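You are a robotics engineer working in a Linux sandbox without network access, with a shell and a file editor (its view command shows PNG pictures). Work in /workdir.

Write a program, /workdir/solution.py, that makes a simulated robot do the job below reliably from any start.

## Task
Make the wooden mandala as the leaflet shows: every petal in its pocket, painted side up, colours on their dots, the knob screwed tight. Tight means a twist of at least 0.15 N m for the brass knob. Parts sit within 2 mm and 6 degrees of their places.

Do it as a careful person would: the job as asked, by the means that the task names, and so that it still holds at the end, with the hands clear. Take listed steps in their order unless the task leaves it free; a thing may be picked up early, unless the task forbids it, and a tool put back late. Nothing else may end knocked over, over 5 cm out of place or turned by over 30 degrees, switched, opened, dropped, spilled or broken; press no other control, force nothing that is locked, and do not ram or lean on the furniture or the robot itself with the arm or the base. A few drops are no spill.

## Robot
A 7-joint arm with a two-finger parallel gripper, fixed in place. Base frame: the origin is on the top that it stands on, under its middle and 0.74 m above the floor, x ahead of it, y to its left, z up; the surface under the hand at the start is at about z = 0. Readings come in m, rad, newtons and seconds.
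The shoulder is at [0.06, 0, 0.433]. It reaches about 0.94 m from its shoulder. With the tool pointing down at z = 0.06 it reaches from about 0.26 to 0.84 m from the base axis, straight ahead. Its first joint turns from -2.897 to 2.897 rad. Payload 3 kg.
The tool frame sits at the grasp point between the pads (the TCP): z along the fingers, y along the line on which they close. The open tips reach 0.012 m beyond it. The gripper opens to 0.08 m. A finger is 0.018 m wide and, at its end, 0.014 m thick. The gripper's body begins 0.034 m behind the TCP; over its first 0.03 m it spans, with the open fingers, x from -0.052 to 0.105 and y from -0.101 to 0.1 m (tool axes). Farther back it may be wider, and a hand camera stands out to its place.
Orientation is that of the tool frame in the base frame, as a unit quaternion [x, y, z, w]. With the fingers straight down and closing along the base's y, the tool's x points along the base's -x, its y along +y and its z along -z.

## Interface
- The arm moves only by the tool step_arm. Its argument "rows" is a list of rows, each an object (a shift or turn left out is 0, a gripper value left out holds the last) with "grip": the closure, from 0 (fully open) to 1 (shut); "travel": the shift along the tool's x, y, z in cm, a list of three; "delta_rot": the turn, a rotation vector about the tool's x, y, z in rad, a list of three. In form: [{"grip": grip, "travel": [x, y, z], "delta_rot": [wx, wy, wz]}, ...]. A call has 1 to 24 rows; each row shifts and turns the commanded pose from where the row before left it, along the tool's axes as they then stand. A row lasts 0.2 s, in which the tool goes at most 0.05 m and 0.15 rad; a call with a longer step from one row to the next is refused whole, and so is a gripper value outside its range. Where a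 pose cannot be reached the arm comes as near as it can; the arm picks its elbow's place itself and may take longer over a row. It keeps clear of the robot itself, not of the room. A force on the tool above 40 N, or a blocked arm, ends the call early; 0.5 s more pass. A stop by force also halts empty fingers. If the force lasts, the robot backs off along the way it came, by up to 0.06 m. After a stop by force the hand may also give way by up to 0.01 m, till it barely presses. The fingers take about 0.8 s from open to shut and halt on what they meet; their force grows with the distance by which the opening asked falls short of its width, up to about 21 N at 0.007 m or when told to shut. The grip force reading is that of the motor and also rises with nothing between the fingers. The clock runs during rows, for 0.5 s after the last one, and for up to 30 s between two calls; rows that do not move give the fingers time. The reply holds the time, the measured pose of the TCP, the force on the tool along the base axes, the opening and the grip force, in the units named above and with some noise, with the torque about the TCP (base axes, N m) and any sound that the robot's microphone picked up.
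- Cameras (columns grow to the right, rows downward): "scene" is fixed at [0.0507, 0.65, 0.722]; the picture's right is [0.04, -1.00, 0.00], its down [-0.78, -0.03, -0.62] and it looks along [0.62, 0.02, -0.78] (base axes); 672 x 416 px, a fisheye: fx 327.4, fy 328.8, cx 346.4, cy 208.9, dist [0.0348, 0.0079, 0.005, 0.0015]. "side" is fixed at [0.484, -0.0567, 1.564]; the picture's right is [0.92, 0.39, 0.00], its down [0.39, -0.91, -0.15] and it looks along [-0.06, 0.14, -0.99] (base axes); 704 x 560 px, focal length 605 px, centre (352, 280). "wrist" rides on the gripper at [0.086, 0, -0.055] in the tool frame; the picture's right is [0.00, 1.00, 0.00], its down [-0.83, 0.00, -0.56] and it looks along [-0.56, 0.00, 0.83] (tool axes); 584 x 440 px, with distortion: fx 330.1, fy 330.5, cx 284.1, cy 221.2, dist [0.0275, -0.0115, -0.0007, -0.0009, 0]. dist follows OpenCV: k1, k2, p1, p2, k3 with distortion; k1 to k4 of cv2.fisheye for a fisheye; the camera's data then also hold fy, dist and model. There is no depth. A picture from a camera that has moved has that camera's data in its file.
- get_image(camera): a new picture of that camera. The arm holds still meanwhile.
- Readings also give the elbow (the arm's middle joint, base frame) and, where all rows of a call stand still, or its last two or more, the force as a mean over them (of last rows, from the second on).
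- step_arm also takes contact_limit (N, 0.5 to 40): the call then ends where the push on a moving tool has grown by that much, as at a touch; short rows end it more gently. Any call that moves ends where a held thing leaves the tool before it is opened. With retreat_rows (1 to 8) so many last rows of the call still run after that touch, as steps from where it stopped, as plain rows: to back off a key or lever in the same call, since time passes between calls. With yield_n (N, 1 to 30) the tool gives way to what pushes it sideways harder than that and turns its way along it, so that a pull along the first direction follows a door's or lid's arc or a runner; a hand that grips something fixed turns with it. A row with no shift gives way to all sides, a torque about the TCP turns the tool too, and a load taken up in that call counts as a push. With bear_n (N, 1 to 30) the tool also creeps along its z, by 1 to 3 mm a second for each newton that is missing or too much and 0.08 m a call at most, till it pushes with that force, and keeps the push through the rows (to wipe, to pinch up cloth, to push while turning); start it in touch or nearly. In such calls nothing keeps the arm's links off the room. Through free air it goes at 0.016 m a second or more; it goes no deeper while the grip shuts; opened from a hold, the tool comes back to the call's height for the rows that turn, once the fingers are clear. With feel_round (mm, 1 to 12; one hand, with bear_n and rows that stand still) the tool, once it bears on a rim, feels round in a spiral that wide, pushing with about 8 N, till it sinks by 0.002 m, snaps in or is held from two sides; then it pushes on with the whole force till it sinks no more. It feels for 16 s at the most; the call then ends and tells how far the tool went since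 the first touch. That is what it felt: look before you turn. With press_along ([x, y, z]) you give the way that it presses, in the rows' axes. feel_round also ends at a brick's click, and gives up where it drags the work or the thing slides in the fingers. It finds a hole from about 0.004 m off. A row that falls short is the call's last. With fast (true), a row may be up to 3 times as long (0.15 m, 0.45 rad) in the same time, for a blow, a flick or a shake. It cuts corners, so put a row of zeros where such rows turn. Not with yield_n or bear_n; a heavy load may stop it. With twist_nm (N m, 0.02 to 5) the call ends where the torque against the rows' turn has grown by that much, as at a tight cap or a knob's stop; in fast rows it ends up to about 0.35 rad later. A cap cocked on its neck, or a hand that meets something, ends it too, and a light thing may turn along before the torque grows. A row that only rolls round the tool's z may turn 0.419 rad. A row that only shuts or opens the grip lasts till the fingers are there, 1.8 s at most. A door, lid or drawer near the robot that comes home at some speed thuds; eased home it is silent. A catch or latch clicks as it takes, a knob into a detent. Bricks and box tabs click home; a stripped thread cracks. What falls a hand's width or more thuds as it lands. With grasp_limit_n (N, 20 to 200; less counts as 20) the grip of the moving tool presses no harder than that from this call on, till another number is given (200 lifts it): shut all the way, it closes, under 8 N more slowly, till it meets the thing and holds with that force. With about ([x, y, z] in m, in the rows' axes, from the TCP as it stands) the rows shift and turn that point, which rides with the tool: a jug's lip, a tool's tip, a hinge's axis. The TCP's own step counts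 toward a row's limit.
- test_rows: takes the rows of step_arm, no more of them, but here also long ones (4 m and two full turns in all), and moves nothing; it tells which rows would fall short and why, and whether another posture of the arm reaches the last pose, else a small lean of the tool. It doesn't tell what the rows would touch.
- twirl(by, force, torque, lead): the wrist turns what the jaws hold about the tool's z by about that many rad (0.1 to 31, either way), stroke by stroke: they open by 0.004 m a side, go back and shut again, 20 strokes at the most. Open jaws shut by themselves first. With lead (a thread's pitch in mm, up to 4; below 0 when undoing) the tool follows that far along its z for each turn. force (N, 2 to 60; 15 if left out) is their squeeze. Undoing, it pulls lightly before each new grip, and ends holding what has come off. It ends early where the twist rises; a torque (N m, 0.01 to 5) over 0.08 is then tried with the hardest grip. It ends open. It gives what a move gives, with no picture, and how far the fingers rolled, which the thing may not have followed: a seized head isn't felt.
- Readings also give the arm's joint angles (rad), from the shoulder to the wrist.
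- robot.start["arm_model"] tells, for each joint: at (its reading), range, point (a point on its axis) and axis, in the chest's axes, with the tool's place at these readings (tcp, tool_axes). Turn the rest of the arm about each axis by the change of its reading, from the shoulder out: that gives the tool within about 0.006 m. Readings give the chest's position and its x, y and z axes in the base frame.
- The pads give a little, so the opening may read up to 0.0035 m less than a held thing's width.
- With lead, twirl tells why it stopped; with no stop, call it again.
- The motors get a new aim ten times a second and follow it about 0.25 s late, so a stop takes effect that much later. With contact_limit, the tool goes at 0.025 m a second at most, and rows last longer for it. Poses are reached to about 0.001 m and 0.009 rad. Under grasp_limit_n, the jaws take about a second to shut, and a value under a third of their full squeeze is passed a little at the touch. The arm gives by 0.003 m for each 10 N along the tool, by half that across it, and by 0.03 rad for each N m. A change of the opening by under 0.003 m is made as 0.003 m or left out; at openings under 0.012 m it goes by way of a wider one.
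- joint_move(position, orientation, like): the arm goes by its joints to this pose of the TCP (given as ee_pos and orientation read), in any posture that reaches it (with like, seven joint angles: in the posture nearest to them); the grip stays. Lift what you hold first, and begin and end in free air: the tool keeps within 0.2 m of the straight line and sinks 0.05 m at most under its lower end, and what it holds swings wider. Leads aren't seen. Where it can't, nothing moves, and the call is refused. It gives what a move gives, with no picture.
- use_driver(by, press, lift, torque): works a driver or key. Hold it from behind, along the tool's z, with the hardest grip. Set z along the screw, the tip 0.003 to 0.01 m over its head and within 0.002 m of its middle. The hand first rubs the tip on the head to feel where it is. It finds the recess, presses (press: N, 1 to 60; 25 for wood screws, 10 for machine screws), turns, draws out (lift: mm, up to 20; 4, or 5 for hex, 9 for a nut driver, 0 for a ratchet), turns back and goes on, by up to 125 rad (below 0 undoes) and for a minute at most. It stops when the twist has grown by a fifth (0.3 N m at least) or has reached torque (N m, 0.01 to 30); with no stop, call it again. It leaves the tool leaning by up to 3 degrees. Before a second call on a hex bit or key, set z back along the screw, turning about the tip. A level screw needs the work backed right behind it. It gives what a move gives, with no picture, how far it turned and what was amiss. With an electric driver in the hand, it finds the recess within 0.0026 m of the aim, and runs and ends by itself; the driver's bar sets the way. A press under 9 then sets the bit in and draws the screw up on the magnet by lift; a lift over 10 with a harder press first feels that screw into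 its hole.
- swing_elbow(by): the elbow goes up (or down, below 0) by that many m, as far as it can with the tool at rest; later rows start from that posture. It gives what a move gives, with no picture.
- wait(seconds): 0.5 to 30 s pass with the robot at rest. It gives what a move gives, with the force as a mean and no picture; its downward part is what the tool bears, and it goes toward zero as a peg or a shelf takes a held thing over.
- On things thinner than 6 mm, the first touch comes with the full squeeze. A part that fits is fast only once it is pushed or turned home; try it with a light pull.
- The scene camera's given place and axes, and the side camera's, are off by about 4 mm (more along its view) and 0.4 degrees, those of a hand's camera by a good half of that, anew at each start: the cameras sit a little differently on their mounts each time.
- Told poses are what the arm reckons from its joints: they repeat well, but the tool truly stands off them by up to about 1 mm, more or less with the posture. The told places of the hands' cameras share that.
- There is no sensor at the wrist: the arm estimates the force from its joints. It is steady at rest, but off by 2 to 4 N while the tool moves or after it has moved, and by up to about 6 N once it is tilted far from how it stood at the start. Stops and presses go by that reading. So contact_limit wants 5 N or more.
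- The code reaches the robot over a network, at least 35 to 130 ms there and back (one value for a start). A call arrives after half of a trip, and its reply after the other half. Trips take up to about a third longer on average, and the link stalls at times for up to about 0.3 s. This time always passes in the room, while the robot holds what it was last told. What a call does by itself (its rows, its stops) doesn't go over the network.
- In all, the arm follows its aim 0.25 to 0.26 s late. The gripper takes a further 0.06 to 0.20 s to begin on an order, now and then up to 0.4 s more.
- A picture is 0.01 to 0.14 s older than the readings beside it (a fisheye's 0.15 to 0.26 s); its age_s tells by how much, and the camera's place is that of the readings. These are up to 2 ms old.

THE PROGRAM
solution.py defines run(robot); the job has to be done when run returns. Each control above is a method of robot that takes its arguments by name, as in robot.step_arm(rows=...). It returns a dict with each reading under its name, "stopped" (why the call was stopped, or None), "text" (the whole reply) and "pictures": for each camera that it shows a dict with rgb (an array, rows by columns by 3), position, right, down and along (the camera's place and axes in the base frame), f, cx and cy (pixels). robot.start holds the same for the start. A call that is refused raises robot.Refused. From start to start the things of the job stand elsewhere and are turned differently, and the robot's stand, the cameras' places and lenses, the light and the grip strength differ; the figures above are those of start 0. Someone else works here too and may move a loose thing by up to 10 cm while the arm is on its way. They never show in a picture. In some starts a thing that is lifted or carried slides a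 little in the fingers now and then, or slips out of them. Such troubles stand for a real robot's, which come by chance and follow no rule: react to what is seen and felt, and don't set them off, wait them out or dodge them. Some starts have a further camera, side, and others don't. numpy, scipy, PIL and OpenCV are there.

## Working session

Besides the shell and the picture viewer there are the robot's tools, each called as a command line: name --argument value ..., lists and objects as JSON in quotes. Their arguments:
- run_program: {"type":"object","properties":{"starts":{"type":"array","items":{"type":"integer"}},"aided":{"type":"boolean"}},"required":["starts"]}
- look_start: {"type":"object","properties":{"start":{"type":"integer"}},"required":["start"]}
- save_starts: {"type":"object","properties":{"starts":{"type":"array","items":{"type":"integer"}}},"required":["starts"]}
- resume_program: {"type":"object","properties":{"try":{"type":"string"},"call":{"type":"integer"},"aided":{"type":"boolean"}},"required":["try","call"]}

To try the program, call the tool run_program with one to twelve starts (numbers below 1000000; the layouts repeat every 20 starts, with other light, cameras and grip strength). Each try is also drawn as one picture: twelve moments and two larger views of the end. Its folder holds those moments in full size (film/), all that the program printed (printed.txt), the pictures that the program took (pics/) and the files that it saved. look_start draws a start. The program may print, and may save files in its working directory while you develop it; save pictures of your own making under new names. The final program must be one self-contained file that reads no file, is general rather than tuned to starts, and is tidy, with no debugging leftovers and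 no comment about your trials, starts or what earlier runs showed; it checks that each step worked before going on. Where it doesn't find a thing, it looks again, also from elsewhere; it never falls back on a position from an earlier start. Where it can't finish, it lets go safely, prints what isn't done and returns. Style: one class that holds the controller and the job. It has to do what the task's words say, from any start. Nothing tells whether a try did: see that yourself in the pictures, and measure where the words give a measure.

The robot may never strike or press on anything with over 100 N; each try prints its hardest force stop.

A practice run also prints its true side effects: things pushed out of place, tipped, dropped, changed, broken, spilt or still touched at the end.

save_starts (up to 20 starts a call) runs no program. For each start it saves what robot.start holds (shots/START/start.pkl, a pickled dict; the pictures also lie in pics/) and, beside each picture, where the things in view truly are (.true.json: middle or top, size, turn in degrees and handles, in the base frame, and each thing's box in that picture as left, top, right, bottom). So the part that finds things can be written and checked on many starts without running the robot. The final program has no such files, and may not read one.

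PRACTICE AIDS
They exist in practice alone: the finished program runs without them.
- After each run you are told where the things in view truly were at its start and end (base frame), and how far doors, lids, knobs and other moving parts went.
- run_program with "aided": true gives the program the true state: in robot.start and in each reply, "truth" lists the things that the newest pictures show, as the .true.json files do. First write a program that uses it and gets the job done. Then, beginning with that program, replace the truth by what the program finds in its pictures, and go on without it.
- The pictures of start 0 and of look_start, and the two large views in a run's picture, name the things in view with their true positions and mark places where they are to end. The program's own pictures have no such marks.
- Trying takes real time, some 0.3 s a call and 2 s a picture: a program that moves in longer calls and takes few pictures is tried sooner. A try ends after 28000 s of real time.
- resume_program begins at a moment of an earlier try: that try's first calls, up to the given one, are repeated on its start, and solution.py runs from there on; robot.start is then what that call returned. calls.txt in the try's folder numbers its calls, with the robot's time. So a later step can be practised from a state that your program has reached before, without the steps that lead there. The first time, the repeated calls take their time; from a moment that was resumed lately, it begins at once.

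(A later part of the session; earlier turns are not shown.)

```bash
cd /workdir; sed -n 1,470p src/e_job.py
```

```text
# ---------------------------------------------------------------- the job

LIFT = 0.052                    # how far above its place the tool waits, and carries a part
KNOB_PITCH = 1.25               # mm a turn
KNOB_TORQUE = 0.17              # N m: what the knob has to bear before it gets its last short stroke
KNOB_CLEAR = 0.04               # the opening at which the fingers pass round the knob
KNOB_LEAST = 0.024              # fingers that shut further than this do not have the knob
TUMBLED = 0.3                   # a part that leans more than this has to be set right first
TOUCH = 6                       # N: the push that counts as a touch
RESTING = (0.003, 0.003, 0.001, 0.01, 0.01, 0.1)    # how well a part's pose is known where it lies flat
ASKEW = (0.005, 0.005, 0.006, 0.3, 0.3, 0.2)        # and where it may not


def loose_part(name, pose, exact=False):
    """A part that is not in its seat. exact: it was measured, not just spotted; misses: the looks that did not
    make it out; failed: the poses of the tool that did not take it."""
    return SimpleNamespace(name=name, pose=pose, exact=exact, misses=0, failed=[])


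class Mandala:
    """Finds the board and the parts, and puts them together in the leaflet's order."""

    def __init__(self, robot):
        self.robot = robot
        self.reading = robot.start
        self.aim = self.tool
        self.rng = np.random.default_rng(0)
        self.mount = np.zeros(6)    # correction to the told pose of the wrist camera
        self.level = 0.0            # height of the table top
        self.board = None
        self.table = None           # frame on the table, with x from the board toward the leaflet
        self.walls = self.stand = [solid(corners) for corners in STAND + [GUARDED]]
        self.seats = []             # places on the board: name, pose in the board's frame, filled
        self.loose = []             # the parts that lie about
        self.held = None            # the part in the fingers: name, pose in the tool frame, gap
        self.facing = UP            # where the print of the part last laid on the table faced

    # ------------------------------------------------------------ moving

    @property
    def tool(self):
        return pose_of(self.reading['ee_pos'], Rotation.from_quat(self.reading['orientation']).as_matrix())

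    @property
    def joints(self):
        return np.array(self.reading['joint angles'])

    @property
    def gap(self):
        return self.reading['finger_gap']

    def command(self, control, **arguments):
        """Runs a control of the robot. True if it ran to its end."""
        try:
            self.reading = getattr(self.robot, control)(**arguments)
        except self.robot.Refused:
            return False
        if self.reading['stopped']:
            self.aim = self.tool
        return not self.reading['stopped']

    def glide(self, goal, stride=0.02, **options):
        """Moves the tool in a straight line. True if it got there."""
        shift, spin = goal[:3, 3] - self.aim[:3, 3], offset(self.aim, goal)[3:]
        count = int(np.clip(max(np.linalg.norm(shift) / stride, np.linalg.norm(spin) / 0.1) + 1, 1, 24))
        rows = [{'travel': (100 * shift @ nudge(self.aim, np.r_[0, 0, 0, spin * k / count])[:3, :3] / count).tolist(),
                 'delta_rot': (spin / count).tolist()} for k in range(count)]
        if not self.command('step_arm', rows=rows, **options):
            return False
        self.aim = goal
        return np.linalg.norm(self.tool[:3, 3] - goal[:3, 3]) < 0.005

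    def feel_to(self, goal, stride=0.004):
        """Moves slowly, and gives up at a touch that comes twice. True if it got there."""
        for _ in range(2):
            holding = self.still_holds()
            if self.glide(goal, stride, contact_limit=TOUCH):
                return True
            if holding and not self.still_holds():
                break
        return False

    def rise(self, height):
        return self.glide(shifted(self.aim, height * UP))

    def back_out(self, waiting, drop):
        """Returns to the pose from which the tool came in, going straight up by drop first."""
        if apart(self.aim, waiting) > 0.005:
            self.rise(drop)
        return self.glide(waiting)

    def close_in(self, goal):
        """Comes the last millimetres down to a pose, making up on the way for what the joints lag behind."""
        heights = (0.005, 0.002, 0.0008, 0.0004, 0.0)
        if not self.feel_to(shifted(goal, heights[0] * UP)):
            return False
        for here, onward in zip(heights, heights[1:]):
            error = offset(self.tool, shifted(goal, here * UP))
            if here < 0.001 and np.linalg.norm((goal[:3, :3] @ error[:3])[:2]) < 0.00025:
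                break
            if not self.glide(shifted(nudge(self.aim, 0.7 * error), (onward - here) * UP)):
                return False
        return True

    def set_gap(self, gap):
        if abs(gap - self.gap) > 0.002:
            self.command('step_arm', rows=[{'grip': float(np.clip(1 - gap / WIDEST, 0, 1))}])

    def swing_to(self, joints, splits=2):
        """Takes the joints straight to a posture; in shorter moves, and at last in rows, if the robot refuses."""
        pose, before = tool_at(joints), self.reading
        if self.command('joint_move', position=pose[:3, 3].tolist(), like=joints.tolist(),
                        orientation=Rotation.from_matrix(pose[:3, :3]).as_quat().tolist()):
            self.aim = pose
            return True
        if self.reading is not before:
            return False
        if splits:
            return self.swing_to((self.joints + joints) / 2, splits - 1) and self.swing_to(joints, splits - 1)
        return all(self.glide(tool_at(between)) for between in np.linspace(self.joints, joints, 4)[1:])

    def travel(self, goal):
        """Takes the arm to a posture, round everything that is known. True if it got there."""
        shape = np.vstack([HAND, *fingers(self.gap)] + ([carry(self.held.pose, KINDS[self.held.name].body)] if self.held else []))
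        for _ in range(3):
            path = route(self.joints, goal, shape, self.walls + self.clutter(), bool(self.held), self.rng)
            if path is None:
                return False
            for joints in path:
                if not self.swing_to(joints):
                    if self.reading['stopped']:
                        return False
                    self.feel_to(shifted(self.aim, 0.02 * UP))
                    break
                if np.abs(self.joints - joints).max() > 0.25 and joints is not path[-1]:
                    break
            else:
                return True
        return False

    def take_stance(self, stance):
        """Goes to the handiest of the postures that stances() found."""
        cost = stance.cost + 0.15 * np.linalg.norm(stance.joints - self.joints, axis=1)
        return self.travel(stance.joints[cost.argmin()])

    # ------------------------------------------------------------ what stands in the way

    def clutter(self):
        """Solids that enclose all the low things, for ways through the air."""
        if self.table is None:
            return [slab(0.3)]
        hub = 0.075 if any(seat.filled for seat in self.seats if seat.name == 'knob') else 0.06
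        return [slab(self.level + 0.024), solid(carry(self.board, prism(circle(0, 0, 300, 8), -0.1, 0.04))),
                solid(carry(self.board, prism(circle(0, 0, 50, 6), 0, hub)))]

    def on_board(self):
        """The corners of all that stands up from the board."""
        return [carry(self.board, HUB), carry(self.board, STUD)] + [
            carry(self.board @ seat.pose, KINDS[seat.name].body) for seat in self.seats if seat.filled]

    def things_near(self, pose, but=None):
        """The true shapes of the low things round a pose."""
        bodies = [carry(item.pose, KINDS[item.name].body if item.exact else prism(circle(0, 0, 40, 8), 0, 0.019))
                  for item in self.loose if item is not but and (item.exact or apart(item.pose, self.board) > BOARD_RADIUS)]
        bodies = [body for body in bodies + self.on_board() if np.linalg.norm(body.mean(0) - pose[:3, 3]) < 0.2]
        bodies.append(carry(self.board, BOARD_BODY))
        return [slab(self.level + 0.001)] + [solid(body) for body in bodies]

    def stances(self, pose, grip, part, gap, things, drop):
        """How the tool can come to a part's pose: along rise, and straight down by drop at the last.

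        Gives rise, the postures to start from and their costs; or None."""
        tool = pose @ grip
        back = -tool[:3, 2] * [1, 1, 0]
        height = max(LIFT - drop, 0.012)
        for toll, rise in ((0, height * UP), (0.2, height * (0.8 * UP + 1.2 * back)), (0.4, height * (0.55 * UP + 2 * back))):
            shifts = np.array([0 * UP] + [drop * UP + share * rise for share in (0, 0.25, 0.5, 0.75, 1)])[:, None]
            hand, tips, load = (points + shifts for points in
                                (carry(tool, HAND), carry(tool, finger_points(gap)), carry(pose, part.body)))
            if distance(tips[0], things).min() < 0.0002 or distance(hand[0], self.walls).min() < 0.003:
                return None
            room = min(distance(np.hstack([hand, tips]), self.walls).min(), distance(load[2:], self.walls).min(),
                       distance(hand, things).min())
            if room > 0.003 and distance(np.hstack([tips, load])[2:], things).min() > 0.0002:
                break
            if np.linalg.norm(back) < 0.1:
                return None
        else:
            return None
        low, high = (joints[link_room(joints, self.walls + self.clutter()) > 0.004] if len(joints) else joints
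                     for joints in (postures(tool), postures(shifted(tool, drop * UP + rise))))
        if not len(low) or not len(high):
            return None
        change = np.linalg.norm(high[:, None] - low, axis=2)
        cost = awkwardness(low)[change.argmin(1)] + awkwardness(high) + change.min(1) + 80 * max(0, 0.015 - room)
        good = change.min(1) < 0.8
        return SimpleNamespace(rise=drop * UP + rise, joints=high[good], cost=toll + cost[good] / 2) if good.any() else None

    def choose_grip(self, item, ways, places, enough=0.0):
        """The best of the ways to take a part and put it down at one of the places, given as (cost, pose, seat); or None."""
        best, part, things = None, KINDS[item.name], self.things_near(item.pose, item)
        there = [self.things_near(pose, item) for _, pose, _ in places]
        for cost, grip, width in sorted(ways, key=lambda way: way[0]):
            if best and cost + min(place[0] for place in places) > best.cost - 0.3 - enough:
                break
            cost += 2 * sum(np.linalg.norm(offset(item.pose @ grip, failed) * [30, 30, 30, 1, 1, 1]) < 0.35
                            for failed in item.failed)
            for opening in (width + 0.013, width + 0.005):
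                start = self.stances(item.pose, grip, part, opening, things, 0.003)
                if start:
                    break
                cost += 0.4
            else:
                continue
            start.cost += 0.05 * np.linalg.norm(start.joints - self.joints, axis=1)
            for (extra, pose, seat), obstacles in zip(places, there):
                if best and cost + extra + start.cost.min() > best.cost:
                    continue
                end = self.stances(pose, grip, part, width + 0.007, obstacles, self.entry(seat) + 0.002)
                if end is None:
                    continue
                total = (cost + extra + start.cost[:, None] + end.cost
                         + 0.15 * np.linalg.norm(start.joints[:, None] - end.joints, axis=2))
                if best is None or total.min() < best.cost:
                    first, last = np.unravel_index(total.argmin(), total.shape)
                    best = SimpleNamespace(cost=total.min(), grip=grip, width=width, opening=opening, pose=pose, seat=seat,
                                           start=start.joints[first], rise=start.rise, end=end.joints[last], fall=end.rise)
        return best

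    @staticmethod
    def entry(seat):
        """How far above its seat a part first meets the pocket's rim or the stud."""
        return 0.0 if seat is None else (STUD_TOP if seat.name in ('disc', 'knob') else BOARD_TOP) - seat.pose[2, 3]

    # ------------------------------------------------------------ looking

    def look(self):
        picture = self.robot.get_image(camera='wrist')['pictures']['wrist']
        return covered(make_view(picture, self.mount), [carry(self.tool, corners) for corners in fingers(self.gap)],
                       4 if self.board is not None else 12)

    def behind_things(self, view):
        """The view without what the stand, the leaflet and a held part hide of the table."""
        bodies = STAND + ([] if self.table is None else [carry(self.table, SHEET)])
        if self.held:
            bodies.append(carry(self.tool @ self.held.pose, KINDS[self.held.name].body))
        return covered(view, bodies)

    def look_at(self, point, reach, slant=0.3, headings=None, vary=0.0):
        """Takes a picture of a point from about reach away, slant off the vertical if it can; or None."""
        solids, options = self.walls + self.clutter(), []
        shape = np.vstack([HAND, *fingers(WIDEST)])
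        for heading in np.arange(12) * np.pi / 6 if headings is None else headings:
            for lean in (-0.3, 0.0, 0.3, 0.6, 0.85):
                axes = pointing_down(heading, CAMERA_TILT - lean)
                eye = point - reach * (turn(2, heading) @ [np.sin(lean), 0, -np.cos(lean)])
                tool = pose_of(eye - axes @ CAMERA_AT, axes)
                sight = np.linspace(eye, point + 0.02 * UP, 20)
                if distance(carry(tool, shape), solids).min() < 0.015:
                    continue
                joints = postures(tool, 80)
                joints = joints[link_room(joints, solids) > 0.015] if len(joints) else joints
                if len(joints):
                    cost = 0.5 * awkwardness(joints) + 0.2 * np.linalg.norm(joints - self.joints, axis=1)
                    blocked = 150 * max(0, 0.025 - distance(sight, self.walls).min())
                    options.append((cost.min() + 1.5 * abs(lean - slant) + blocked + vary * self.rng.uniform(),
                                    joints[cost.argmin()]))
        if not self.still_holds():
            self.set_gap(WIDEST)
        for _, joints in sorted(options, key=lambda option: option[0])[:4]:
            if self.travel(joints):
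                return self.look()
        return None

    def search_board(self, view, near, reach):
        """The board's pose, up to a seventh of a turn, if it shows within reach of the pose near."""
        yaws = (np.arange(12) / 12 - 0.5) * 2 * np.pi / POCKETS
        _, pose = search(view, bluish, BOARD, circle(0, 0, 296, 32), near, reach, 0.003, yaws, 5)
        share, pose = refine(view, bluish(view.rgb), BOARD, pose, (0.01, 0.01, 0.003, 0.003, 0.003, 0.1), (8, 4, 2))
        return pose if share > 0.45 and shown(view, carry(pose, BOARD.points)).sum() > 100 else None

    def track_board(self, view):
        """Measures the board anew, since it may have been pushed. True if the picture shows it."""
        view = covered(self.behind_things(view), self.on_board())
        guess = flat(*self.board[:2, 3], self.level, yaw_of(self.board))
        share, pose = refine(view, bluish(view.rgb), BOARD, guess, (0.005, 0.005, 0.0006, 0.001, 0.001, 0.05), (10, 4, 2))
        if share < 0.7:
            return False
        self.board = pose
        return True

    def pocket_hues(self, view, board):
        """The hues of the dots in the outer pockets, or of the petals on them."""
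        patch = at_height(np.vstack([circle(1000 * COLOUR_DOT, 0, size, 8) for size in (4, 9)]), 0.02)
        return hue_of(np.array([np.median(sample(view.rgb, project(view, carry(board @ flat(0, 0, 0, angle), patch))), axis=0)
                                for angle in (2 * np.arange(POCKETS) + 1) * np.pi / POCKETS]))[0]

    def regain_board(self):
        """Finds the board again after it was moved, and tells by its colours how it is turned."""
        paints = [list(HUES).index(seat.name) for seat in self.seats[:POCKETS]]
        for attempt in range(5):
            view = self.look_at(self.board[:3, 3], 0.3 + 0.04 * attempt, 0.0, vary=attempt)
            pose = None if view is None else self.search_board(self.behind_things(view), self.board, 0.15)
            if pose is not None:
                gaps = hue_gaps(self.pocket_hues(view, pose))
                shift = min(range(POCKETS), key=lambda k: np.minimum(np.roll(gaps, -k, 0)[range(POCKETS), paints], 40).sum())
                self.board = pose @ flat(0, 0, 0, 2 * np.pi * shift / POCKETS)
                if self.track_board(view):
                    return view
        raise RuntimeError('I have lost sight of the board')

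    def find_board(self):
        """Looks round for the board, from high up."""
        for heading in (0, -0.7, 0.7, -1.2, 1.2):
            ahead = turn(2, heading) @ [1, 0, 0]
            tool = pose_of(SHOULDER * [1, 0, 0] + (0.32 if abs(heading) < 1 else 0.22) * ahead + 0.5 * UP, pointing_down(heading, 0.3))
            joints = postures(tool)
            if self.travel(joints[awkwardness(joints).argmin()]):
                view = self.look()
                pose = self.search_board(self.behind_things(view), flat(*(0.4 * ahead[:2]), self.level), 0.45)
                if pose is not None:
                    return view, flat(*pose[:2, 3], self.level, yaw_of(pose))
        raise RuntimeError('I cannot find the board')

    def find_leaflet(self, view):
        """Finds the leaflet's stand, and with it the bounds of the table. Gives the picture that shows it."""
        for attempt in range(6):
            if view is not None:
                view = self.behind_things(view)
                score, pose = search(view, blueness, SHEET_FOOT, SHEET_FOOT_RIM, flat(*self.board[:2, 3], self.level),
                                     0.12, 0.004, np.arange(144) * np.pi / 72, 5)
                ends = carry(pose, np.array([[0.166, -0.225, 0], [0.166, 0.225, 0]]))
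                if score > 0.55 and shown(view, ends).sum() >= (2 if attempt < 2 else 1):
                    self.measure_leaflet(view, pose)
                    return view
            view = self.look_at(self.board[:3, 3], 0.52, 0.0, vary=attempt)
        raise RuntimeError('I cannot find the leaflet')

    def measure_leaflet(self, view, guess):
        """Fits the leaflet's edges to a picture, and fences off the leaflet and the room beyond the table."""
        view.camera = nudge(view.told, self.mount)
        share, pose = refine(view, blueness(view.rgb), SHEET_EDGES, guess, (0.005, 0.005, 1e-5, 1e-5, 1e-5, 0.02), (7, 4, 2))
        self.table = pose if share > 0.4 else guess
        fences = [(self.table[:3, :3] @ way, far) for way, far in
                  (((1, 0, 0), TABLE_BACK), ((0, 1, 0), TABLE_SIDE), ((0, -1, 0), TABLE_SIDE))]
        self.walls = self.stand + [solid(carry(self.table, SHEET))] + [
            np.array([np.r_[-way, way @ self.table[:3, 3] + far]], np.float32) for way, far in fences]

    def calibrate(self):
        """Measures the board and the true seat of the camera together, from pictures all round the board."""
        bearing = np.arctan2(self.board[1, 3], self.board[0, 3] - SHOULDER[0])
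        shots = []
        for side, reach, slant in ((0, 0.3, 0.0), (-1.5, 0.24, 0.6), (0, 0.22, 0.85), (1.5, 0.24, 0.6), (3.1, 0.24, 0.3),
                                   (0.8, 0.3, 0.6), (-0.8, 0.3, 0.3)):
            view = self.look_at(self.board[:3, 3] + 0.02 * UP, reach, slant, bearing + side + np.array([0, -0.35, 0.35]))
            if view is None:
                continue
            clear = covered(self.behind_things(view), self.on_board(), 8)
            pose = self.search_board(clear, self.board, 0.12)
            if pose is not None:
                if apart(pose, self.board) > 0.015:
                    shots = []
                if not shots:
                    self.board = flat(*pose[:2, 3], self.level, yaw_of(pose))
                shots.append((view, find_edges(clear, bluish(view.rgb), BOARD, pose, 2), self.pocket_hues(view, pose)))
            if len(shots) == 5:
                break
        if len(shots) < 3:
            raise RuntimeError('I cannot see the board from enough sides')

        def errors(step):
            return np.concatenate([edge_errors(view, edges, nudge(self.board, step[:6]), step[-1],
                                               nudge(nudge(view.told, step[6:12]), step[12 + 6 * k:18 + 6 * k]))
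                                   for k, (view, edges, _) in enumerate(shots)])
        spread = np.r_[0.02, 0.02, 0.0007, 1e-5, 1e-5, 0.1, [0.004] * 3, [0.006] * 3, ([3e-4] * 3 + [6e-4] * 3) * len(shots), 0.4]
        step = solve(errors, solve(errors, np.zeros(len(spread)), spread, 4), spread, 0.4)
        self.board, self.mount = nudge(self.board, step[:6]), step[6:12]
        self.level = self.board[2, 3]
        _, paints = linear_sum_assignment(np.median([hue_gaps(hues) for _, _, hues in shots], axis=0))
        places = ([(list(HUES)[paint], 2 * k + 1, OUTER_SEAT, POCKET_FLOOR) for k, paint in enumerate(paints)]
                  + [('dotted', 2 * k, INNER_SEAT, POCKET_FLOOR) for k in range(POCKETS)]
                  + [('disc', 0.5, 0, HUB_TOP), ('knob', 0, 0, HUB_TOP + DISC.height)])
        self.seats = [SimpleNamespace(name=name, pose=flat(0, 0, 0, k * np.pi / POCKETS) @ flat(radius, 0, z), filled=False)
                      for name, k, radius, z in places]

    def add_loose(self, name, pose):
        """Notes that a part is to be looked for on the table under a pose."""
        self.loose.append(loose_part(name, flat(*pose[:2, 3], self.level)))
        return self.loose[-1]

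    def by_board(self, item):
        return apart(item.pose, self.board) < BOARD_RADIUS + 0.06

    def tumbled(self, item):
        """Whether a part has to be set right on the table before it can be fitted. The knob has no print to tell
        how it leans, so it counts as tumbled wherever it lies on something else."""
        return lean_of(item.pose) >= TUMBLED or item.name == 'knob' and item.pose[2, 3] > self.level + LOWEST_PERCH

    def seated_at(self, pose):
        """Whether a measured pose is that of a part which is known to be in its seat."""
        return any(np.linalg.norm(offset(self.board @ seat.pose, pose)[:3]) < 0.008 for seat in self.seats if seat.filled)

    def note_stray(self, view, bare, name):
        """Looks for the print of a part that has fallen on the board. Gives the loose part, if there is one."""
        pose = None if name == 'knob' else hunt(view, bare, name, self.board)
        if pose is None or self.seated_at(pose):
            return None
        item = min((item for item in self.loose if item.name == name and apart(item.pose, pose) < (0.015 if item.exact else 0.08)),
                   key=lambda item: apart(item.pose, pose), default=None) or self.add_loose(name, pose)
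        item.pose, item.exact = self.settled(view, name, pose), True
        return item

    def spots(self, view, wanted):
        """The places on the table where a picture seems to show a loose part, as (name, pose)."""
        dots = [carry(self.board @ seat.pose, np.array([COLOUR_DOT - OUTER_SEAT, 0, 0])) for seat in self.seats
                if seat.name == 'yellow' and not seat.filled]
        return [(name, flat(*place[:2], self.level)) for name, place in spot_parts(view, self.table, wanted)
                if self.missing([name]) and (name == wanted or np.linalg.norm(place - self.board[:3, 3]) > BOARD_RADIUS)
                and (name != 'knob' or all(np.linalg.norm(place - dot) > 0.02 for dot in dots))
                and (name != 'dotted' or distance(place + 0.075 * UP, self.stand[:1]) > 0)]

    def note_parts(self, view, wanted=None, board_too=False):
        """Brings the list of loose parts up to date with a picture; on the board, only for the wanted part."""
        view = self.behind_things(view)
        yellow = [carry(self.board @ seat.pose, PETAL.body) for seat in self.seats if seat.name == 'yellow' and seat.filled]
        bare = painted_out(view, {'dotted': self.on_board(), 'knob': yellow}.get(wanted, []))
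        stray = board_too and self.note_stray(view, bare, wanted)
        seen = [stray] if stray else []
        bare = painted_out(bare, [carry(item.pose, KINDS[wanted].body) for item in seen])
        if not board_too or wanted == 'disc':
            bare = covered(bare, [carry(self.board, BOARD_BODY)] + self.on_board())
        for name, spot in self.spots(bare, wanted):
            near = np.linalg.norm(spot[:3, 3] - view.camera[:3, 3]) < 0.3
            exact = self.measure(view, name, spot) if near else None
            if any(other.exact and apart(other.pose, spot if exact is None else exact) < 0.015 for other in seen):
                continue
            item = min((item for item in self.loose if item.name == name and apart(item.pose, spot) < 0.035
                        and not any(item is other for other in seen)), key=lambda item: apart(item.pose, spot), default=None)
            item = item or self.add_loose(name, spot)
            seen.append(item)
            if exact is not None:
                item.pose, item.exact = exact, True
            elif near and (not item.exact or apart(item.pose, spot) > 0.015 + 0.015 * (lean_of(item.pose) > TUMBLED)):
                item.pose, item.exact = spot, False

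        def gone(item):
            ring = item.pose[:3, 3] + at_height(circle(0, 0, 50, 8), 0.01)
            return (any(other.exact and apart(other.pose, item.pose) < 0.012 for other in seen)
                    or shown(bare, ring).all() and apart(item.pose, view.camera) < 1.2 * view.camera[2, 3])
        self.loose = [item for item in self.loose if any(item is other for other in seen) or not gone(item)]

    def measure(self, view, name, spot):
        """The pose of a loose part that shows at a spot of the table, lying flat there, on the board or askew; or None."""
        eye = view.camera[:3, 3]
        raised = (BOARD_TOP, 0.01, 0.035) if name != 'knob' and apart(spot, self.board) < BOARD_RADIUS + 0.04 else ()
        for height in (0, *raised, 0.006):
            place = eye + (spot[:3, 3] + 0.01 * UP - eye) * (1 - height / (eye[2] - self.level - 0.01))
            pose = measure_part(view, name, flat(*place[:2], self.level + height), 0.02, ASKEW if height else RESTING)
            if pose is not None and pose[2, 3] > self.level - 0.003 and not self.seated_at(pose):
                return self.settled(view, name, pose)
        return None

    def settled(self, view, name, pose):
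        """A measured pose, made more exact by knowing that the part lies flat, if it seems to."""
        if lean_of(pose) > 0.04:
            return pose
        height = pose[2, 3] - self.level
        if height > LOWEST_PERCH:
            return flat(*pose[:3, 3], yaw_of(pose))
```

```bash
cd /workdir; sed -n 471,930p src/e_job.py
```

```text
        ray = pose[:3, 3] + KINDS[name].height * UP - view.camera[:3, 3]
        guess = flat(*(pose[:3, 3] - ray * height / ray[2]), yaw_of(pose))
        return fit_part(view, name, guess, (0.002, 0.002, 1e-4, 1e-5, 1e-5, 0.03), (3, 2))[1]

    def survey(self, wanted=None):
        """Looks over the table: all of it, or more closely till a part of the wanted name shows."""
        spots = [(-0.15, 0.3), (0.17, 0.36), (0.17, -0.36), (-0.15, -0.3), (-0.25, 0)]
        if wanted:
            spots = [(0, 0)] + spots + [(x, y) for y in (-0.45, -0.25, 0.25, 0.45) for x in (-0.28, 0, 0.28)]
        for x, y in spots:
            point = carry(self.table, np.array([x, y, 0]))
            if distance(point, [solid(box((-0.2, 0.16), (-0.15, 0.24), (-1, 1)))]) < 0:
                point[:2] += 0.12 * point[:2] / np.linalg.norm(point[:2])
            view = self.look_at(point, 0.34 if wanted else 0.42, vary=1.0 if wanted else 0.0)
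            if view is not None:
                self.note_parts(view, wanted, bool(wanted))
            if any(item.name == wanted and item.misses < 3 for item in self.loose):
                return

    def locate(self, name):
        """A loose part of this name whose pose is known exactly, after as much looking as that takes; or None."""
        surveys = 0
        for _ in range(16):
            items = [item for item in self.loose if item.name == name and item.misses < 3]
            if not items:
                if surveys == 2:
                    return None
                surveys += 1
                self.survey(name)
                continue
            item = min(items, key=lambda item: (apart(item.pose, self.board) > BOARD_RADIUS, item.misses, not item.exact,
                                                apart(item.pose, self.tool)))
            if item.exact:
                return item
            view = self.look_at(item.pose[:3, 3] + 0.01 * UP, 0.19 + 0.03 * item.misses, vary=item.misses)
            item.misses += 1
            if view is not None:
                if self.by_board(item):
                    self.track_board(view)
                self.note_parts(view, name, self.by_board(item))
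            if not item.exact and any(item is other for other in self.loose):
                self.study(item)
            if item.exact:
                item.misses -= 1
        return None

    def sighting(self, item, view, point):
        """The outline of a part near a point as (view, extents, whole), without parts of like colour; or None."""
        alike = {'yellow', 'knob'} if item.name in ('yellow', 'knob') else {item.name}
        others = ([(seat.name, self.board @ seat.pose) for seat in self.seats if seat.filled]
                  + [(other.name, other.pose) for other in self.loose if other.exact and apart(other.pose, item.pose) > 0.015])
        solids = [carry(pose, KINDS[name].body) for name, pose in others if name in alike]
        if item.name == 'disc':
            solids += [carry(self.board, BOARD_BODY)]
        view = self.behind_things(view)
        patch = patch_extents(covered(view, solids), item.name, point)
        return (view, *patch) if patch and patch[1].sum() >= 8 else None

    def study(self, item):
        """Finds out how a part lies, on whichever side, from its outlines in pictures from several sides."""
        part, point, sightings = KINDS[item.name], item.pose[:3, 3] + 0.012 * UP, []
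        for heading in self.rng.uniform(0, 2 * np.pi) + 2.2 * np.arange(4):
            view = self.look_at(point, 0.2, 0.5, heading + np.array([0, -0.5, 0.5, -1, 1]))
            sighting = view and self.sighting(item, view, point)
            if sighting:
                sightings.append(sighting)
                share, pose = fit_body(part, point, sightings)
                if len(sightings) > 1 and share > 1.3 - 0.22 * len(sightings):
                    break
        else:
            return
        faces = [pose, flipped(part, pose)]
        tops = [(view, face) for view, _, _ in sightings for face in faces if face[:3, 2] @ (view.camera[:3, 3] - face[:3, 3]) > 0.08]
        if part is KNOB:
            pose = max(faces, key=lambda face: sum(1 - 3 * shows_bore(view, top) for view, top in tops if top is face))
        else:
            prints = (measure_part(view, item.name, face, 0.004, ASKEW) for view, face in tops)
            likelier = max(faces, key=lambda face: face[:3, 2] @ (0.5 * self.facing * [1, 1, 0] - UP))
            pose = next((face for face in prints if face is not None), likelier)
        item.pose, item.exact = at_rest(part, pose, self.level), True

    def confirm(self, item, view):
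        """Measures a loose part again. True if it still lies where it was."""
        part, view = KINDS[item.name], self.behind_things(view)
        if lean_of(item.pose) < (TUMBLED if part is KNOB else 1.0):
            spread = (0.002, 0.002, 0.0003, 1e-3, 1e-3, 1e-3) if part is KNOB else RESTING
            share, pose = fit_part(view, item.name, item.pose, spread, (8, 4, 2))
            step = offset(item.pose, pose)
            fits = share > 0.72 and not shows_bore(view, pose) if part is KNOB else share > 0.6
            if fits and np.linalg.norm(step[:3]) < 0.004 and np.linalg.norm(step[3:]) < 0.1:
                item.pose = self.settled(view, item.name, pose)
                return True
        if self.tumbled(item):
            sighting = self.sighting(item, view, carry(item.pose, part.centre))
            if sighting and (np.abs(outline_errors(part, item.pose, [sighting])) < 5).mean() > 0.5:
                return True
        item.exact = False
        self.note_parts(view, item.name, self.by_board(item))
        return False

    def track_held(self, view):
        """Measures how the held part sits in the fingers. True if the picture shows it."""
        name, guess = self.held.name, self.tool @ self.held.pose
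        spread = (0.002, 0.002, 0.0003, 1e-3, 1e-3, 1e-3) if name == 'knob' else (0.002, 0.002, 0.002, 0.05, 0.05, 0.05)
        share, pose = fit_part(view, name, guess, spread, (8, 4, 2))
        if share < 0.75 and name != 'knob':
            part = KINDS[name]
            found = [fit_part(view, name, search(view, grey, part.art, part.outline, nudge(guess, [0, 0, z, 0, pitch, 0]), 0.02,
                                                 0.001, np.linspace(-0.3, 0.3, 7), 3)[1], ASKEW, (10, 6, 3, 2))
                     for z, pitch in ((0, 0), (-0.006, 0), (0, 0.2), (0, -0.2))]
            share, pose = max(found, key=lambda fit: fit[0])
        if share < (0.35 if name == 'knob' else 0.7):
            return False
        self.held.pose = np.linalg.inv(self.tool) @ pose
        return True

    def sits(self, seat, view):
        """Whether a picture shows a part in its seat, flat and all the way down."""
        home = self.board @ seat.pose
        part = KINDS[seat.name]
        above = [other for other in self.seats if other.filled and other.pose[2, 3] > seat.pose[2, 3]]
        view = covered(self.behind_things(view), [carry(self.board @ other.pose, KINDS[other.name].body) for other in above])
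        spread = (2e-4, 2e-4, 0.003, 1e-3, 1e-3, 1e-3) if part is KNOB else (0.002, 0.002, 0.002, 0.05, 0.05, 0.05)
        share, pose = fit_part(view, seat.name, home, spread, (6, 3, 2))
        step = offset(home, pose)
        return (share > 0.7 and np.linalg.norm(step[:2]) < 0.0018 and abs(step[2]) < 0.0013
                and np.linalg.norm(step[3:5]) < 0.045 and (part.repeats > 1 or abs(step[5]) < 0.07))

    # ------------------------------------------------------------ handling

    def still_holds(self):
        """Whether the part is still between the fingers. If not, it is to be looked for below them."""
        if self.held and self.gap < 0.6 * self.held.gap:
            self.add_loose(self.held.name, self.tool)
            self.held = None
            self.set_gap(min(WIDEST, self.gap + 0.012))
        return self.held is not None

    def grasp(self, plan, item):
        """Shuts the fingers on a part, and tells whether they have it. A tumbled part may settle between them;
        a rough hold on any other is tried first, so that a miss does not send the part far."""
        least = 0.4 * plan.width if lean_of(item.pose) > 0.1 else plan.width - 0.005
        if plan.seat is None and lean_of(item.pose) <= 0.1:
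            self.set_gap(least - 0.003)
        if self.gap > least:
            self.command('step_arm', rows=[{'grip': 1.0}])
        return least < self.gap < plan.width + 0.003

    def pick_up(self, item, plan):
        """Takes a part, if it still lies where it was. True once it hangs in the fingers."""
        self.set_gap(plan.opening)
        tool = item.pose @ plan.grip
        if not self.travel(plan.start) or not self.confirm(item, self.look()):
            item.failed.append(tool)
            return False
        tool = item.pose @ plan.grip
        waiting = shifted(tool, plan.rise)
        self.glide(waiting)
        if self.feel_to(shifted(tool, 0.003 * UP)) and self.feel_to(tool) or np.linalg.norm(offset(self.tool, tool)[:3]) < 0.002:
            if self.grasp(plan, item):
                self.loose = [other for other in self.loose if other is not item]
                self.held = SimpleNamespace(name=item.name, gap=self.gap, pose=np.linalg.inv(self.tool) @ item.pose)
                self.held.pose[1, 3] = np.linalg.inv(plan.grip)[1, 3]
            else:
                self.set_gap(plan.opening)
        if self.held is None:
            item.failed.append(tool)
            item.exact = False
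        self.back_out(waiting, 0.003)
        return self.still_holds()

    def let_go(self):
        """Opens the fingers just enough to free the part."""
        self.held = None
        self.set_gap(self.gap + 0.005 + 0.035 * self.gap)

    def free_places(self, near, room=0.085):
        """Poses on bare table where a part is easy to take, the nearest to a pose first."""
        places = [carry(self.table, np.array([x, y, 0])) for x in np.arange(-0.3, 0.1, 0.04) for y in np.arange(-0.44, 0.45, 0.04)]
        places = [flat(*place[:2], self.level) for place in places
                  if 0.3 < np.linalg.norm((place - SHOULDER)[:2]) < 0.68 and distance(place + 0.08 * UP, self.walls) > 0.1]
        return sorted((place for place in places if apart(place, self.board) > BOARD_RADIUS + room - 0.015
                       and all(apart(place, item.pose) > room for item in self.loose)), key=lambda place: apart(place, near))

    def lower(self, pose):
        """Lowers the held part by feel onto the table, to a pose below the tool, and leaves it there."""
        waiting, tool = self.aim, pose @ np.linalg.inv(self.held.pose)
        self.feel_to(shifted(tool, 0.004 * UP))
        self.glide(shifted(tool, -0.001 * UP), 0.001, contact_limit=TOUCH)
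        if self.still_holds():
            self.add_loose(self.held.name, self.tool @ self.held.pose)
            self.facing = pose[:3, 2]
            self.rise(0.0005)
            self.let_go()
        self.back_out(waiting, 0.005)

    def put_down(self, pose):
        """Carries the held part to a pose on the table and lays it there. True once the hand is empty."""
        part, grip = KINDS[self.held.name], np.linalg.inv(self.held.pose)
        pose = grounded(part, pose, grip, self.level)
        end = self.stances(shifted(pose, 0.004 * UP), grip, part, self.gap + 0.007, self.things_near(pose), 0.002)
        if end is not None and self.take_stance(end) and self.still_holds():
            self.lower(pose)
        return not self.still_holds()

    def moved_to(self, part, pose, place, spin):
        """A part's pose on the table at a place: turned by spin, and levelled unless it has tumbled."""
        if lean_of(pose) < TUMBLED:
            return place @ flat(0, 0, 0, yaw_of(pose) + spin)
        turned = pose_of(place[:3, 3], turn(2, spin) @ pose[:3, :3])
        return shifted(turned, (self.level - carry(turned, part.body)[:, 2].min()) * UP)

    def lay_aside(self):
        """Frees the hand of what it holds, onto the nearest bare piece of table."""
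        for place in self.free_places(self.tool)[:12]:
            for spin in (0, 1, -1):
                if not self.still_holds() or self.put_down(
                        self.moved_to(KINDS[self.held.name], self.tool @ self.held.pose, place, spin)):
                    return

    def seats_for(self, name):
        """The empty seats of a part as (cost, pose, seat); those that are hard to reach are to be filled first."""
        return [(4 * np.linalg.norm((self.board @ seat.pose)[:2, 3] - SHOULDER[:2]) * (name == 'dotted'),
                 self.board @ seat.pose @ flat(0, 0, 0, 2 * np.pi * k / KINDS[name].repeats), seat)
                for seat in self.seats if seat.name == name and not seat.filled for k in range(KINDS[name].repeats)]

    def plan_roll(self, item):
        """A way to roll a tumbled part over where it lies; or None."""
        part, best = KINDS[item.name], None
        for cost, grip, width, after in rolls(part, item.pose, self.level):
            if best and cost > best.cost - 1.5:
                break
            plan = self.choose_grip(item, [(cost, grip, width)], [(0, after, None)])
            if (plan and (best is None or plan.cost < best.cost)
                    and can_follow(plan.start, tool_at(plan.end), self.walls + self.clutter())):
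                best = plan
        return best

    def next_step(self, item, enough=0.0):
        """A way to take a part to its seat or, if it has tumbled, to roll it over; or None."""
        if lean_of(item.pose) < TUMBLED:
            return self.choose_grip(item, grips(KINDS[item.name]), self.seats_for(item.name), enough)
        return self.plan_roll(item)

    def relay(self, item):
        """Moves a part from where its next step cannot be taken to a place where it can."""
        part, tumbled = KINDS[item.name], lean_of(item.pose) >= TUMBLED
        things = self.things_near(item.pose, item)
        ways = [(cost, grip, width) for cost, grip, width in rough_grips(part, item.pose)
                if self.stances(item.pose, grip, part, width + 0.005, things, 0.003)]
        spots = self.free_places(item.pose, 0.13 if tumbled else 0.085)[:24:3] + self.free_places(item.pose)[1::4]
        for place in spots if ways else []:
            poses = [self.moved_to(part, item.pose, place, k * np.pi / 4) for k in range(8 if tumbled or part.repeats == 1 else 1)]
            others, self.loose = self.loose, [other for other in self.loose if other is not item]
            onward = [(self.next_step(loose_part(item.name, pose), 2.5), pose) for pose in poses]
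            self.loose = others
            places = [(0.5 * plan.cost, shifted(pose, 0.002 * UP), None) for plan, pose in onward if plan]
            plan = places and self.choose_grip(item, ways, places)
            if plan:
                if self.pick_up(item, plan):
                    self.put_down(plan.pose)
                return
        item.misses += 1
        item.exact = False
        self.loose = [other for other in self.loose if other.exact or other is item or apart(other.pose, item.pose) > 0.08]

    def turn_over(self, item):
        """Rolls a tumbled part a quarter turn toward lying face up, or brings it to where that can be done."""
        lean, low = lean_of(item.pose), carry(item.pose, KINDS[item.name].body)[:, 2].min()
        rests = low < self.level + 0.004 and (abs(lean - np.pi / 2) < 0.25 or lean > (2.3 if item.name == 'knob' else 3.0))
        plan = rests and self.plan_roll(item)
        if not plan:
            self.relay(item)
        elif self.pick_up(item, plan) and self.glide(shifted(plan.pose @ plan.grip, plan.fall)) and self.still_holds():
            self.put_down(plan.pose)

    def insert(self, plan):
        """Lowers the held part into its seat. True if it is in; the knob then stands on its stud, still held."""
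        seat, home, entry = plan.seat, np.linalg.inv(self.board) @ plan.pose, self.entry(plan.seat)
        if not self.travel(plan.end):
            return False
        blocked = 0
        for x, y in ((0, 0), (0, 0), (0.6, 0), (-0.6, 0), (0, 0.6), (0, -0.6), (1.1, 0), (-1.1, 0)):
            if not self.still_holds():
                return False
            if blocked == 2:
                self.add_loose(seat.name, plan.pose)
                return False
            view = self.look()
            if not self.track_held(view):
                return False
            if not self.track_board(view):
                self.regain_board()
            if not self.still_holds():
                return False
            pose, grip = self.board @ home @ flat(x / 1000, y / 1000, 0), np.linalg.inv(self.held.pose)
            end = self.stances(shifted(pose, 0.001 * UP), grip, KINDS[seat.name], self.gap + 0.007, self.things_near(pose),
                               entry + 0.001)
            if end is None:
                return False
            goal = pose @ grip
            waiting = shifted(goal, end.rise)
            if np.linalg.norm(offset(self.tool, waiting) * [10, 10, 10, 1, 1, 1]) > 0.15:
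                if not self.take_stance(end):
                    return False
                continue
            if self.glide(waiting) and self.close_in(shifted(goal, (entry + 0.0015) * UP)):
                self.feel_to(shifted(self.aim, (goal[2, 3] + 0.0007 - self.tool[2, 3]) * UP), 0.001)
                short = self.tool[2, 3] - goal[2, 3]
                if self.still_holds() and short < entry + (0.002 if seat.name == 'knob' else -0.0025):
                    if seat.name != 'knob':
                        self.let_go()
                        self.back_out(waiting, entry)
                    return True
            else:
                blocked += 1
            self.back_out(waiting, 0.003)
        return False

    def over_stud(self, height, spin=0.0):
        """The tool's pose upright over the stud, at its present heading but for a turn by spin."""
        return pose_of(self.board[:3, 3] + height * UP, pointing_down(yaw_of(self.aim) + np.pi - spin))

    def stroke(self, height, angle, squeeze):
        """Turns the knob by an angle, with a squeeze so light that the fingers slip where it is tight.
        False if it is not there."""
        self.command('step_arm', rows=[{'grip': 1.0}], grasp_limit_n=squeeze)
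        there = self.gap > KNOB_LEAST
        if there:
            self.glide(self.over_stud(height, angle))
        self.command('step_arm', rows=[{'grip': 1 - KNOB_CLEAR / WIDEST}], grasp_limit_n=200)
        return there

    def regrip(self, height):
        """Brings the open fingers round the knob, wherever it has drawn the board, with room to turn on."""
        self.track_board(self.look())
        self.glide(self.over_stud(height, np.clip(-1.2 - self.joints[6], -2.4, 2.4)))

    def twirl(self, by, torque):
        """Turns the knob by feel, and ends with open fingers. Tells whether it is 'firm', 'free' or 'gone'."""
        self.command('twirl', by=by, force=20, torque=torque, lead=np.sign(by) * KNOB_PITCH)
        self.aim = self.tool
        state = 'gone' if self.gap < KNOB_LEAST else 'firm' if 'rose to the torque' in self.reading['text'] else 'free'
        self.set_gap(max(self.gap, KNOB_CLEAR))
        return state

    def screw_down(self, seat):
        """Turns the knob, which stands on the stud, till it is down and tight. False if it has left the stud."""
        low, height = seat.pose[2, 3] + tip_depth(0) + 0.004, self.tool[2, 3] - self.level
        self.held = None
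        for angle in [np.clip(1.0 - self.joints[6], 0.5, 2.4)] + [2.4] * 14:
            height = max(low, height - angle * KNOB_PITCH / 2000 / np.pi)
            if not self.stroke(height, angle, 20):
                self.rise(LIFT)
                return False
            self.glide(self.over_stud(height, -2.4))
        for attempt in range(3):
            for _ in range(10):
                self.regrip(low)
                state = self.twirl(1.8, KNOB_TORQUE)
                if state != 'free':
                    break
            if state == 'firm':
                self.regrip(low)
                self.stroke(low, 0.45, 25)
            self.rise(LIFT)
            above = self.joints
            if state == 'gone':
                return False
            if self.verify(seat) and state == 'firm':
                return True
            if attempt == 2 or not self.travel(above):
                break
            self.set_gap(KNOB_CLEAR + 0.01)
            self.glide(self.over_stud(low + 0.03))
            self.feel_to(self.over_stud(low))
            self.twirl(-3.0, 0.4)
        seat.filled = False
        raise RuntimeError('I cannot get the knob down and tight')

    def verify(self, seat):
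        """Whether a part is seen to sit in its seat, from where the hand is or else from two other sides."""
        seat.filled = True
        for attempt in range(3):
            view = self.look_at((self.board @ seat.pose)[:3, 3], 0.2, 0.6, vary=2 * attempt) if attempt else self.look()
            if view is not None and not self.track_board(view):
                view = self.regain_board()
            if view is not None and self.sits(seat, view):
                return True
        seat.filled = False
        return False

    def fit(self, name):
        """Brings one part of this name into its seat. True once it is seen to sit there."""
        for item in self.loose:
            item.misses = min(item.misses, 1)
        for _ in range(14):
            item = self.locate(name)
            if item is None:
                return False
            if self.tumbled(item):
                self.turn_over(item)
            elif (plan := self.next_step(item)) is None:
                self.relay(item)
            elif self.pick_up(item, plan) and self.insert(plan):
                if self.screw_down(plan.seat) if name == 'knob' else self.verify(plan.seat):
                    return True
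                self.add_loose(name, plan.pose)
            if self.still_holds():
                self.lay_aside()
        return False

    def review(self):
        """Looks over all that is seated, and takes what has left its seat for loose again."""
        view = self.look_at(self.board[:3, 3], 0.27, 0.0)
        if view is None or not self.track_board(view):
            view = self.regain_board()
        for seat in [seat for seat in self.seats if seat.filled and not self.sits(seat, view)]:
            if not self.verify(seat):
                self.add_loose(seat.name, self.board @ seat.pose)

    def missing(self, step):
        """The names of the empty seats that belong to a step of the leaflet."""
        return [name for name in step for seat in self.seats if seat.name == name and not seat.filled]

    def build(self):
        """Gets to know the table, then goes through the leaflet; no step is begun before those ahead of it are done."""
        self.rise(max(0.0, 0.42 - self.tool[2, 3]))
        view, self.board = self.find_board()
        view = self.find_leaflet(view)
        self.calibrate()
        self.measure_leaflet(view, self.table)
        self.survey()
        for _ in range(len(LEAFLET_STEPS) + 3):
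            names = next((names for names in map(self.missing, LEAFLET_STEPS) if names), None)
            if names is None:
                return
            for name in names:
                self.fit(name)
            if names[0] not in ('disc', 'knob'):
                self.review()

    def run(self):
        try:
            self.build()
        except RuntimeError as trouble:
            print(f'{trouble}.')
        if self.still_holds():
            self.lay_aside()
        self.rise(0.05)
        missing = self.missing(KINDS) if self.seats else list(KINDS)
        print('Not done; still to be fitted: ' + ', '.join(missing) if missing else 'The mandala is done.')


def run(robot):
    Mandala(robot).run()
```

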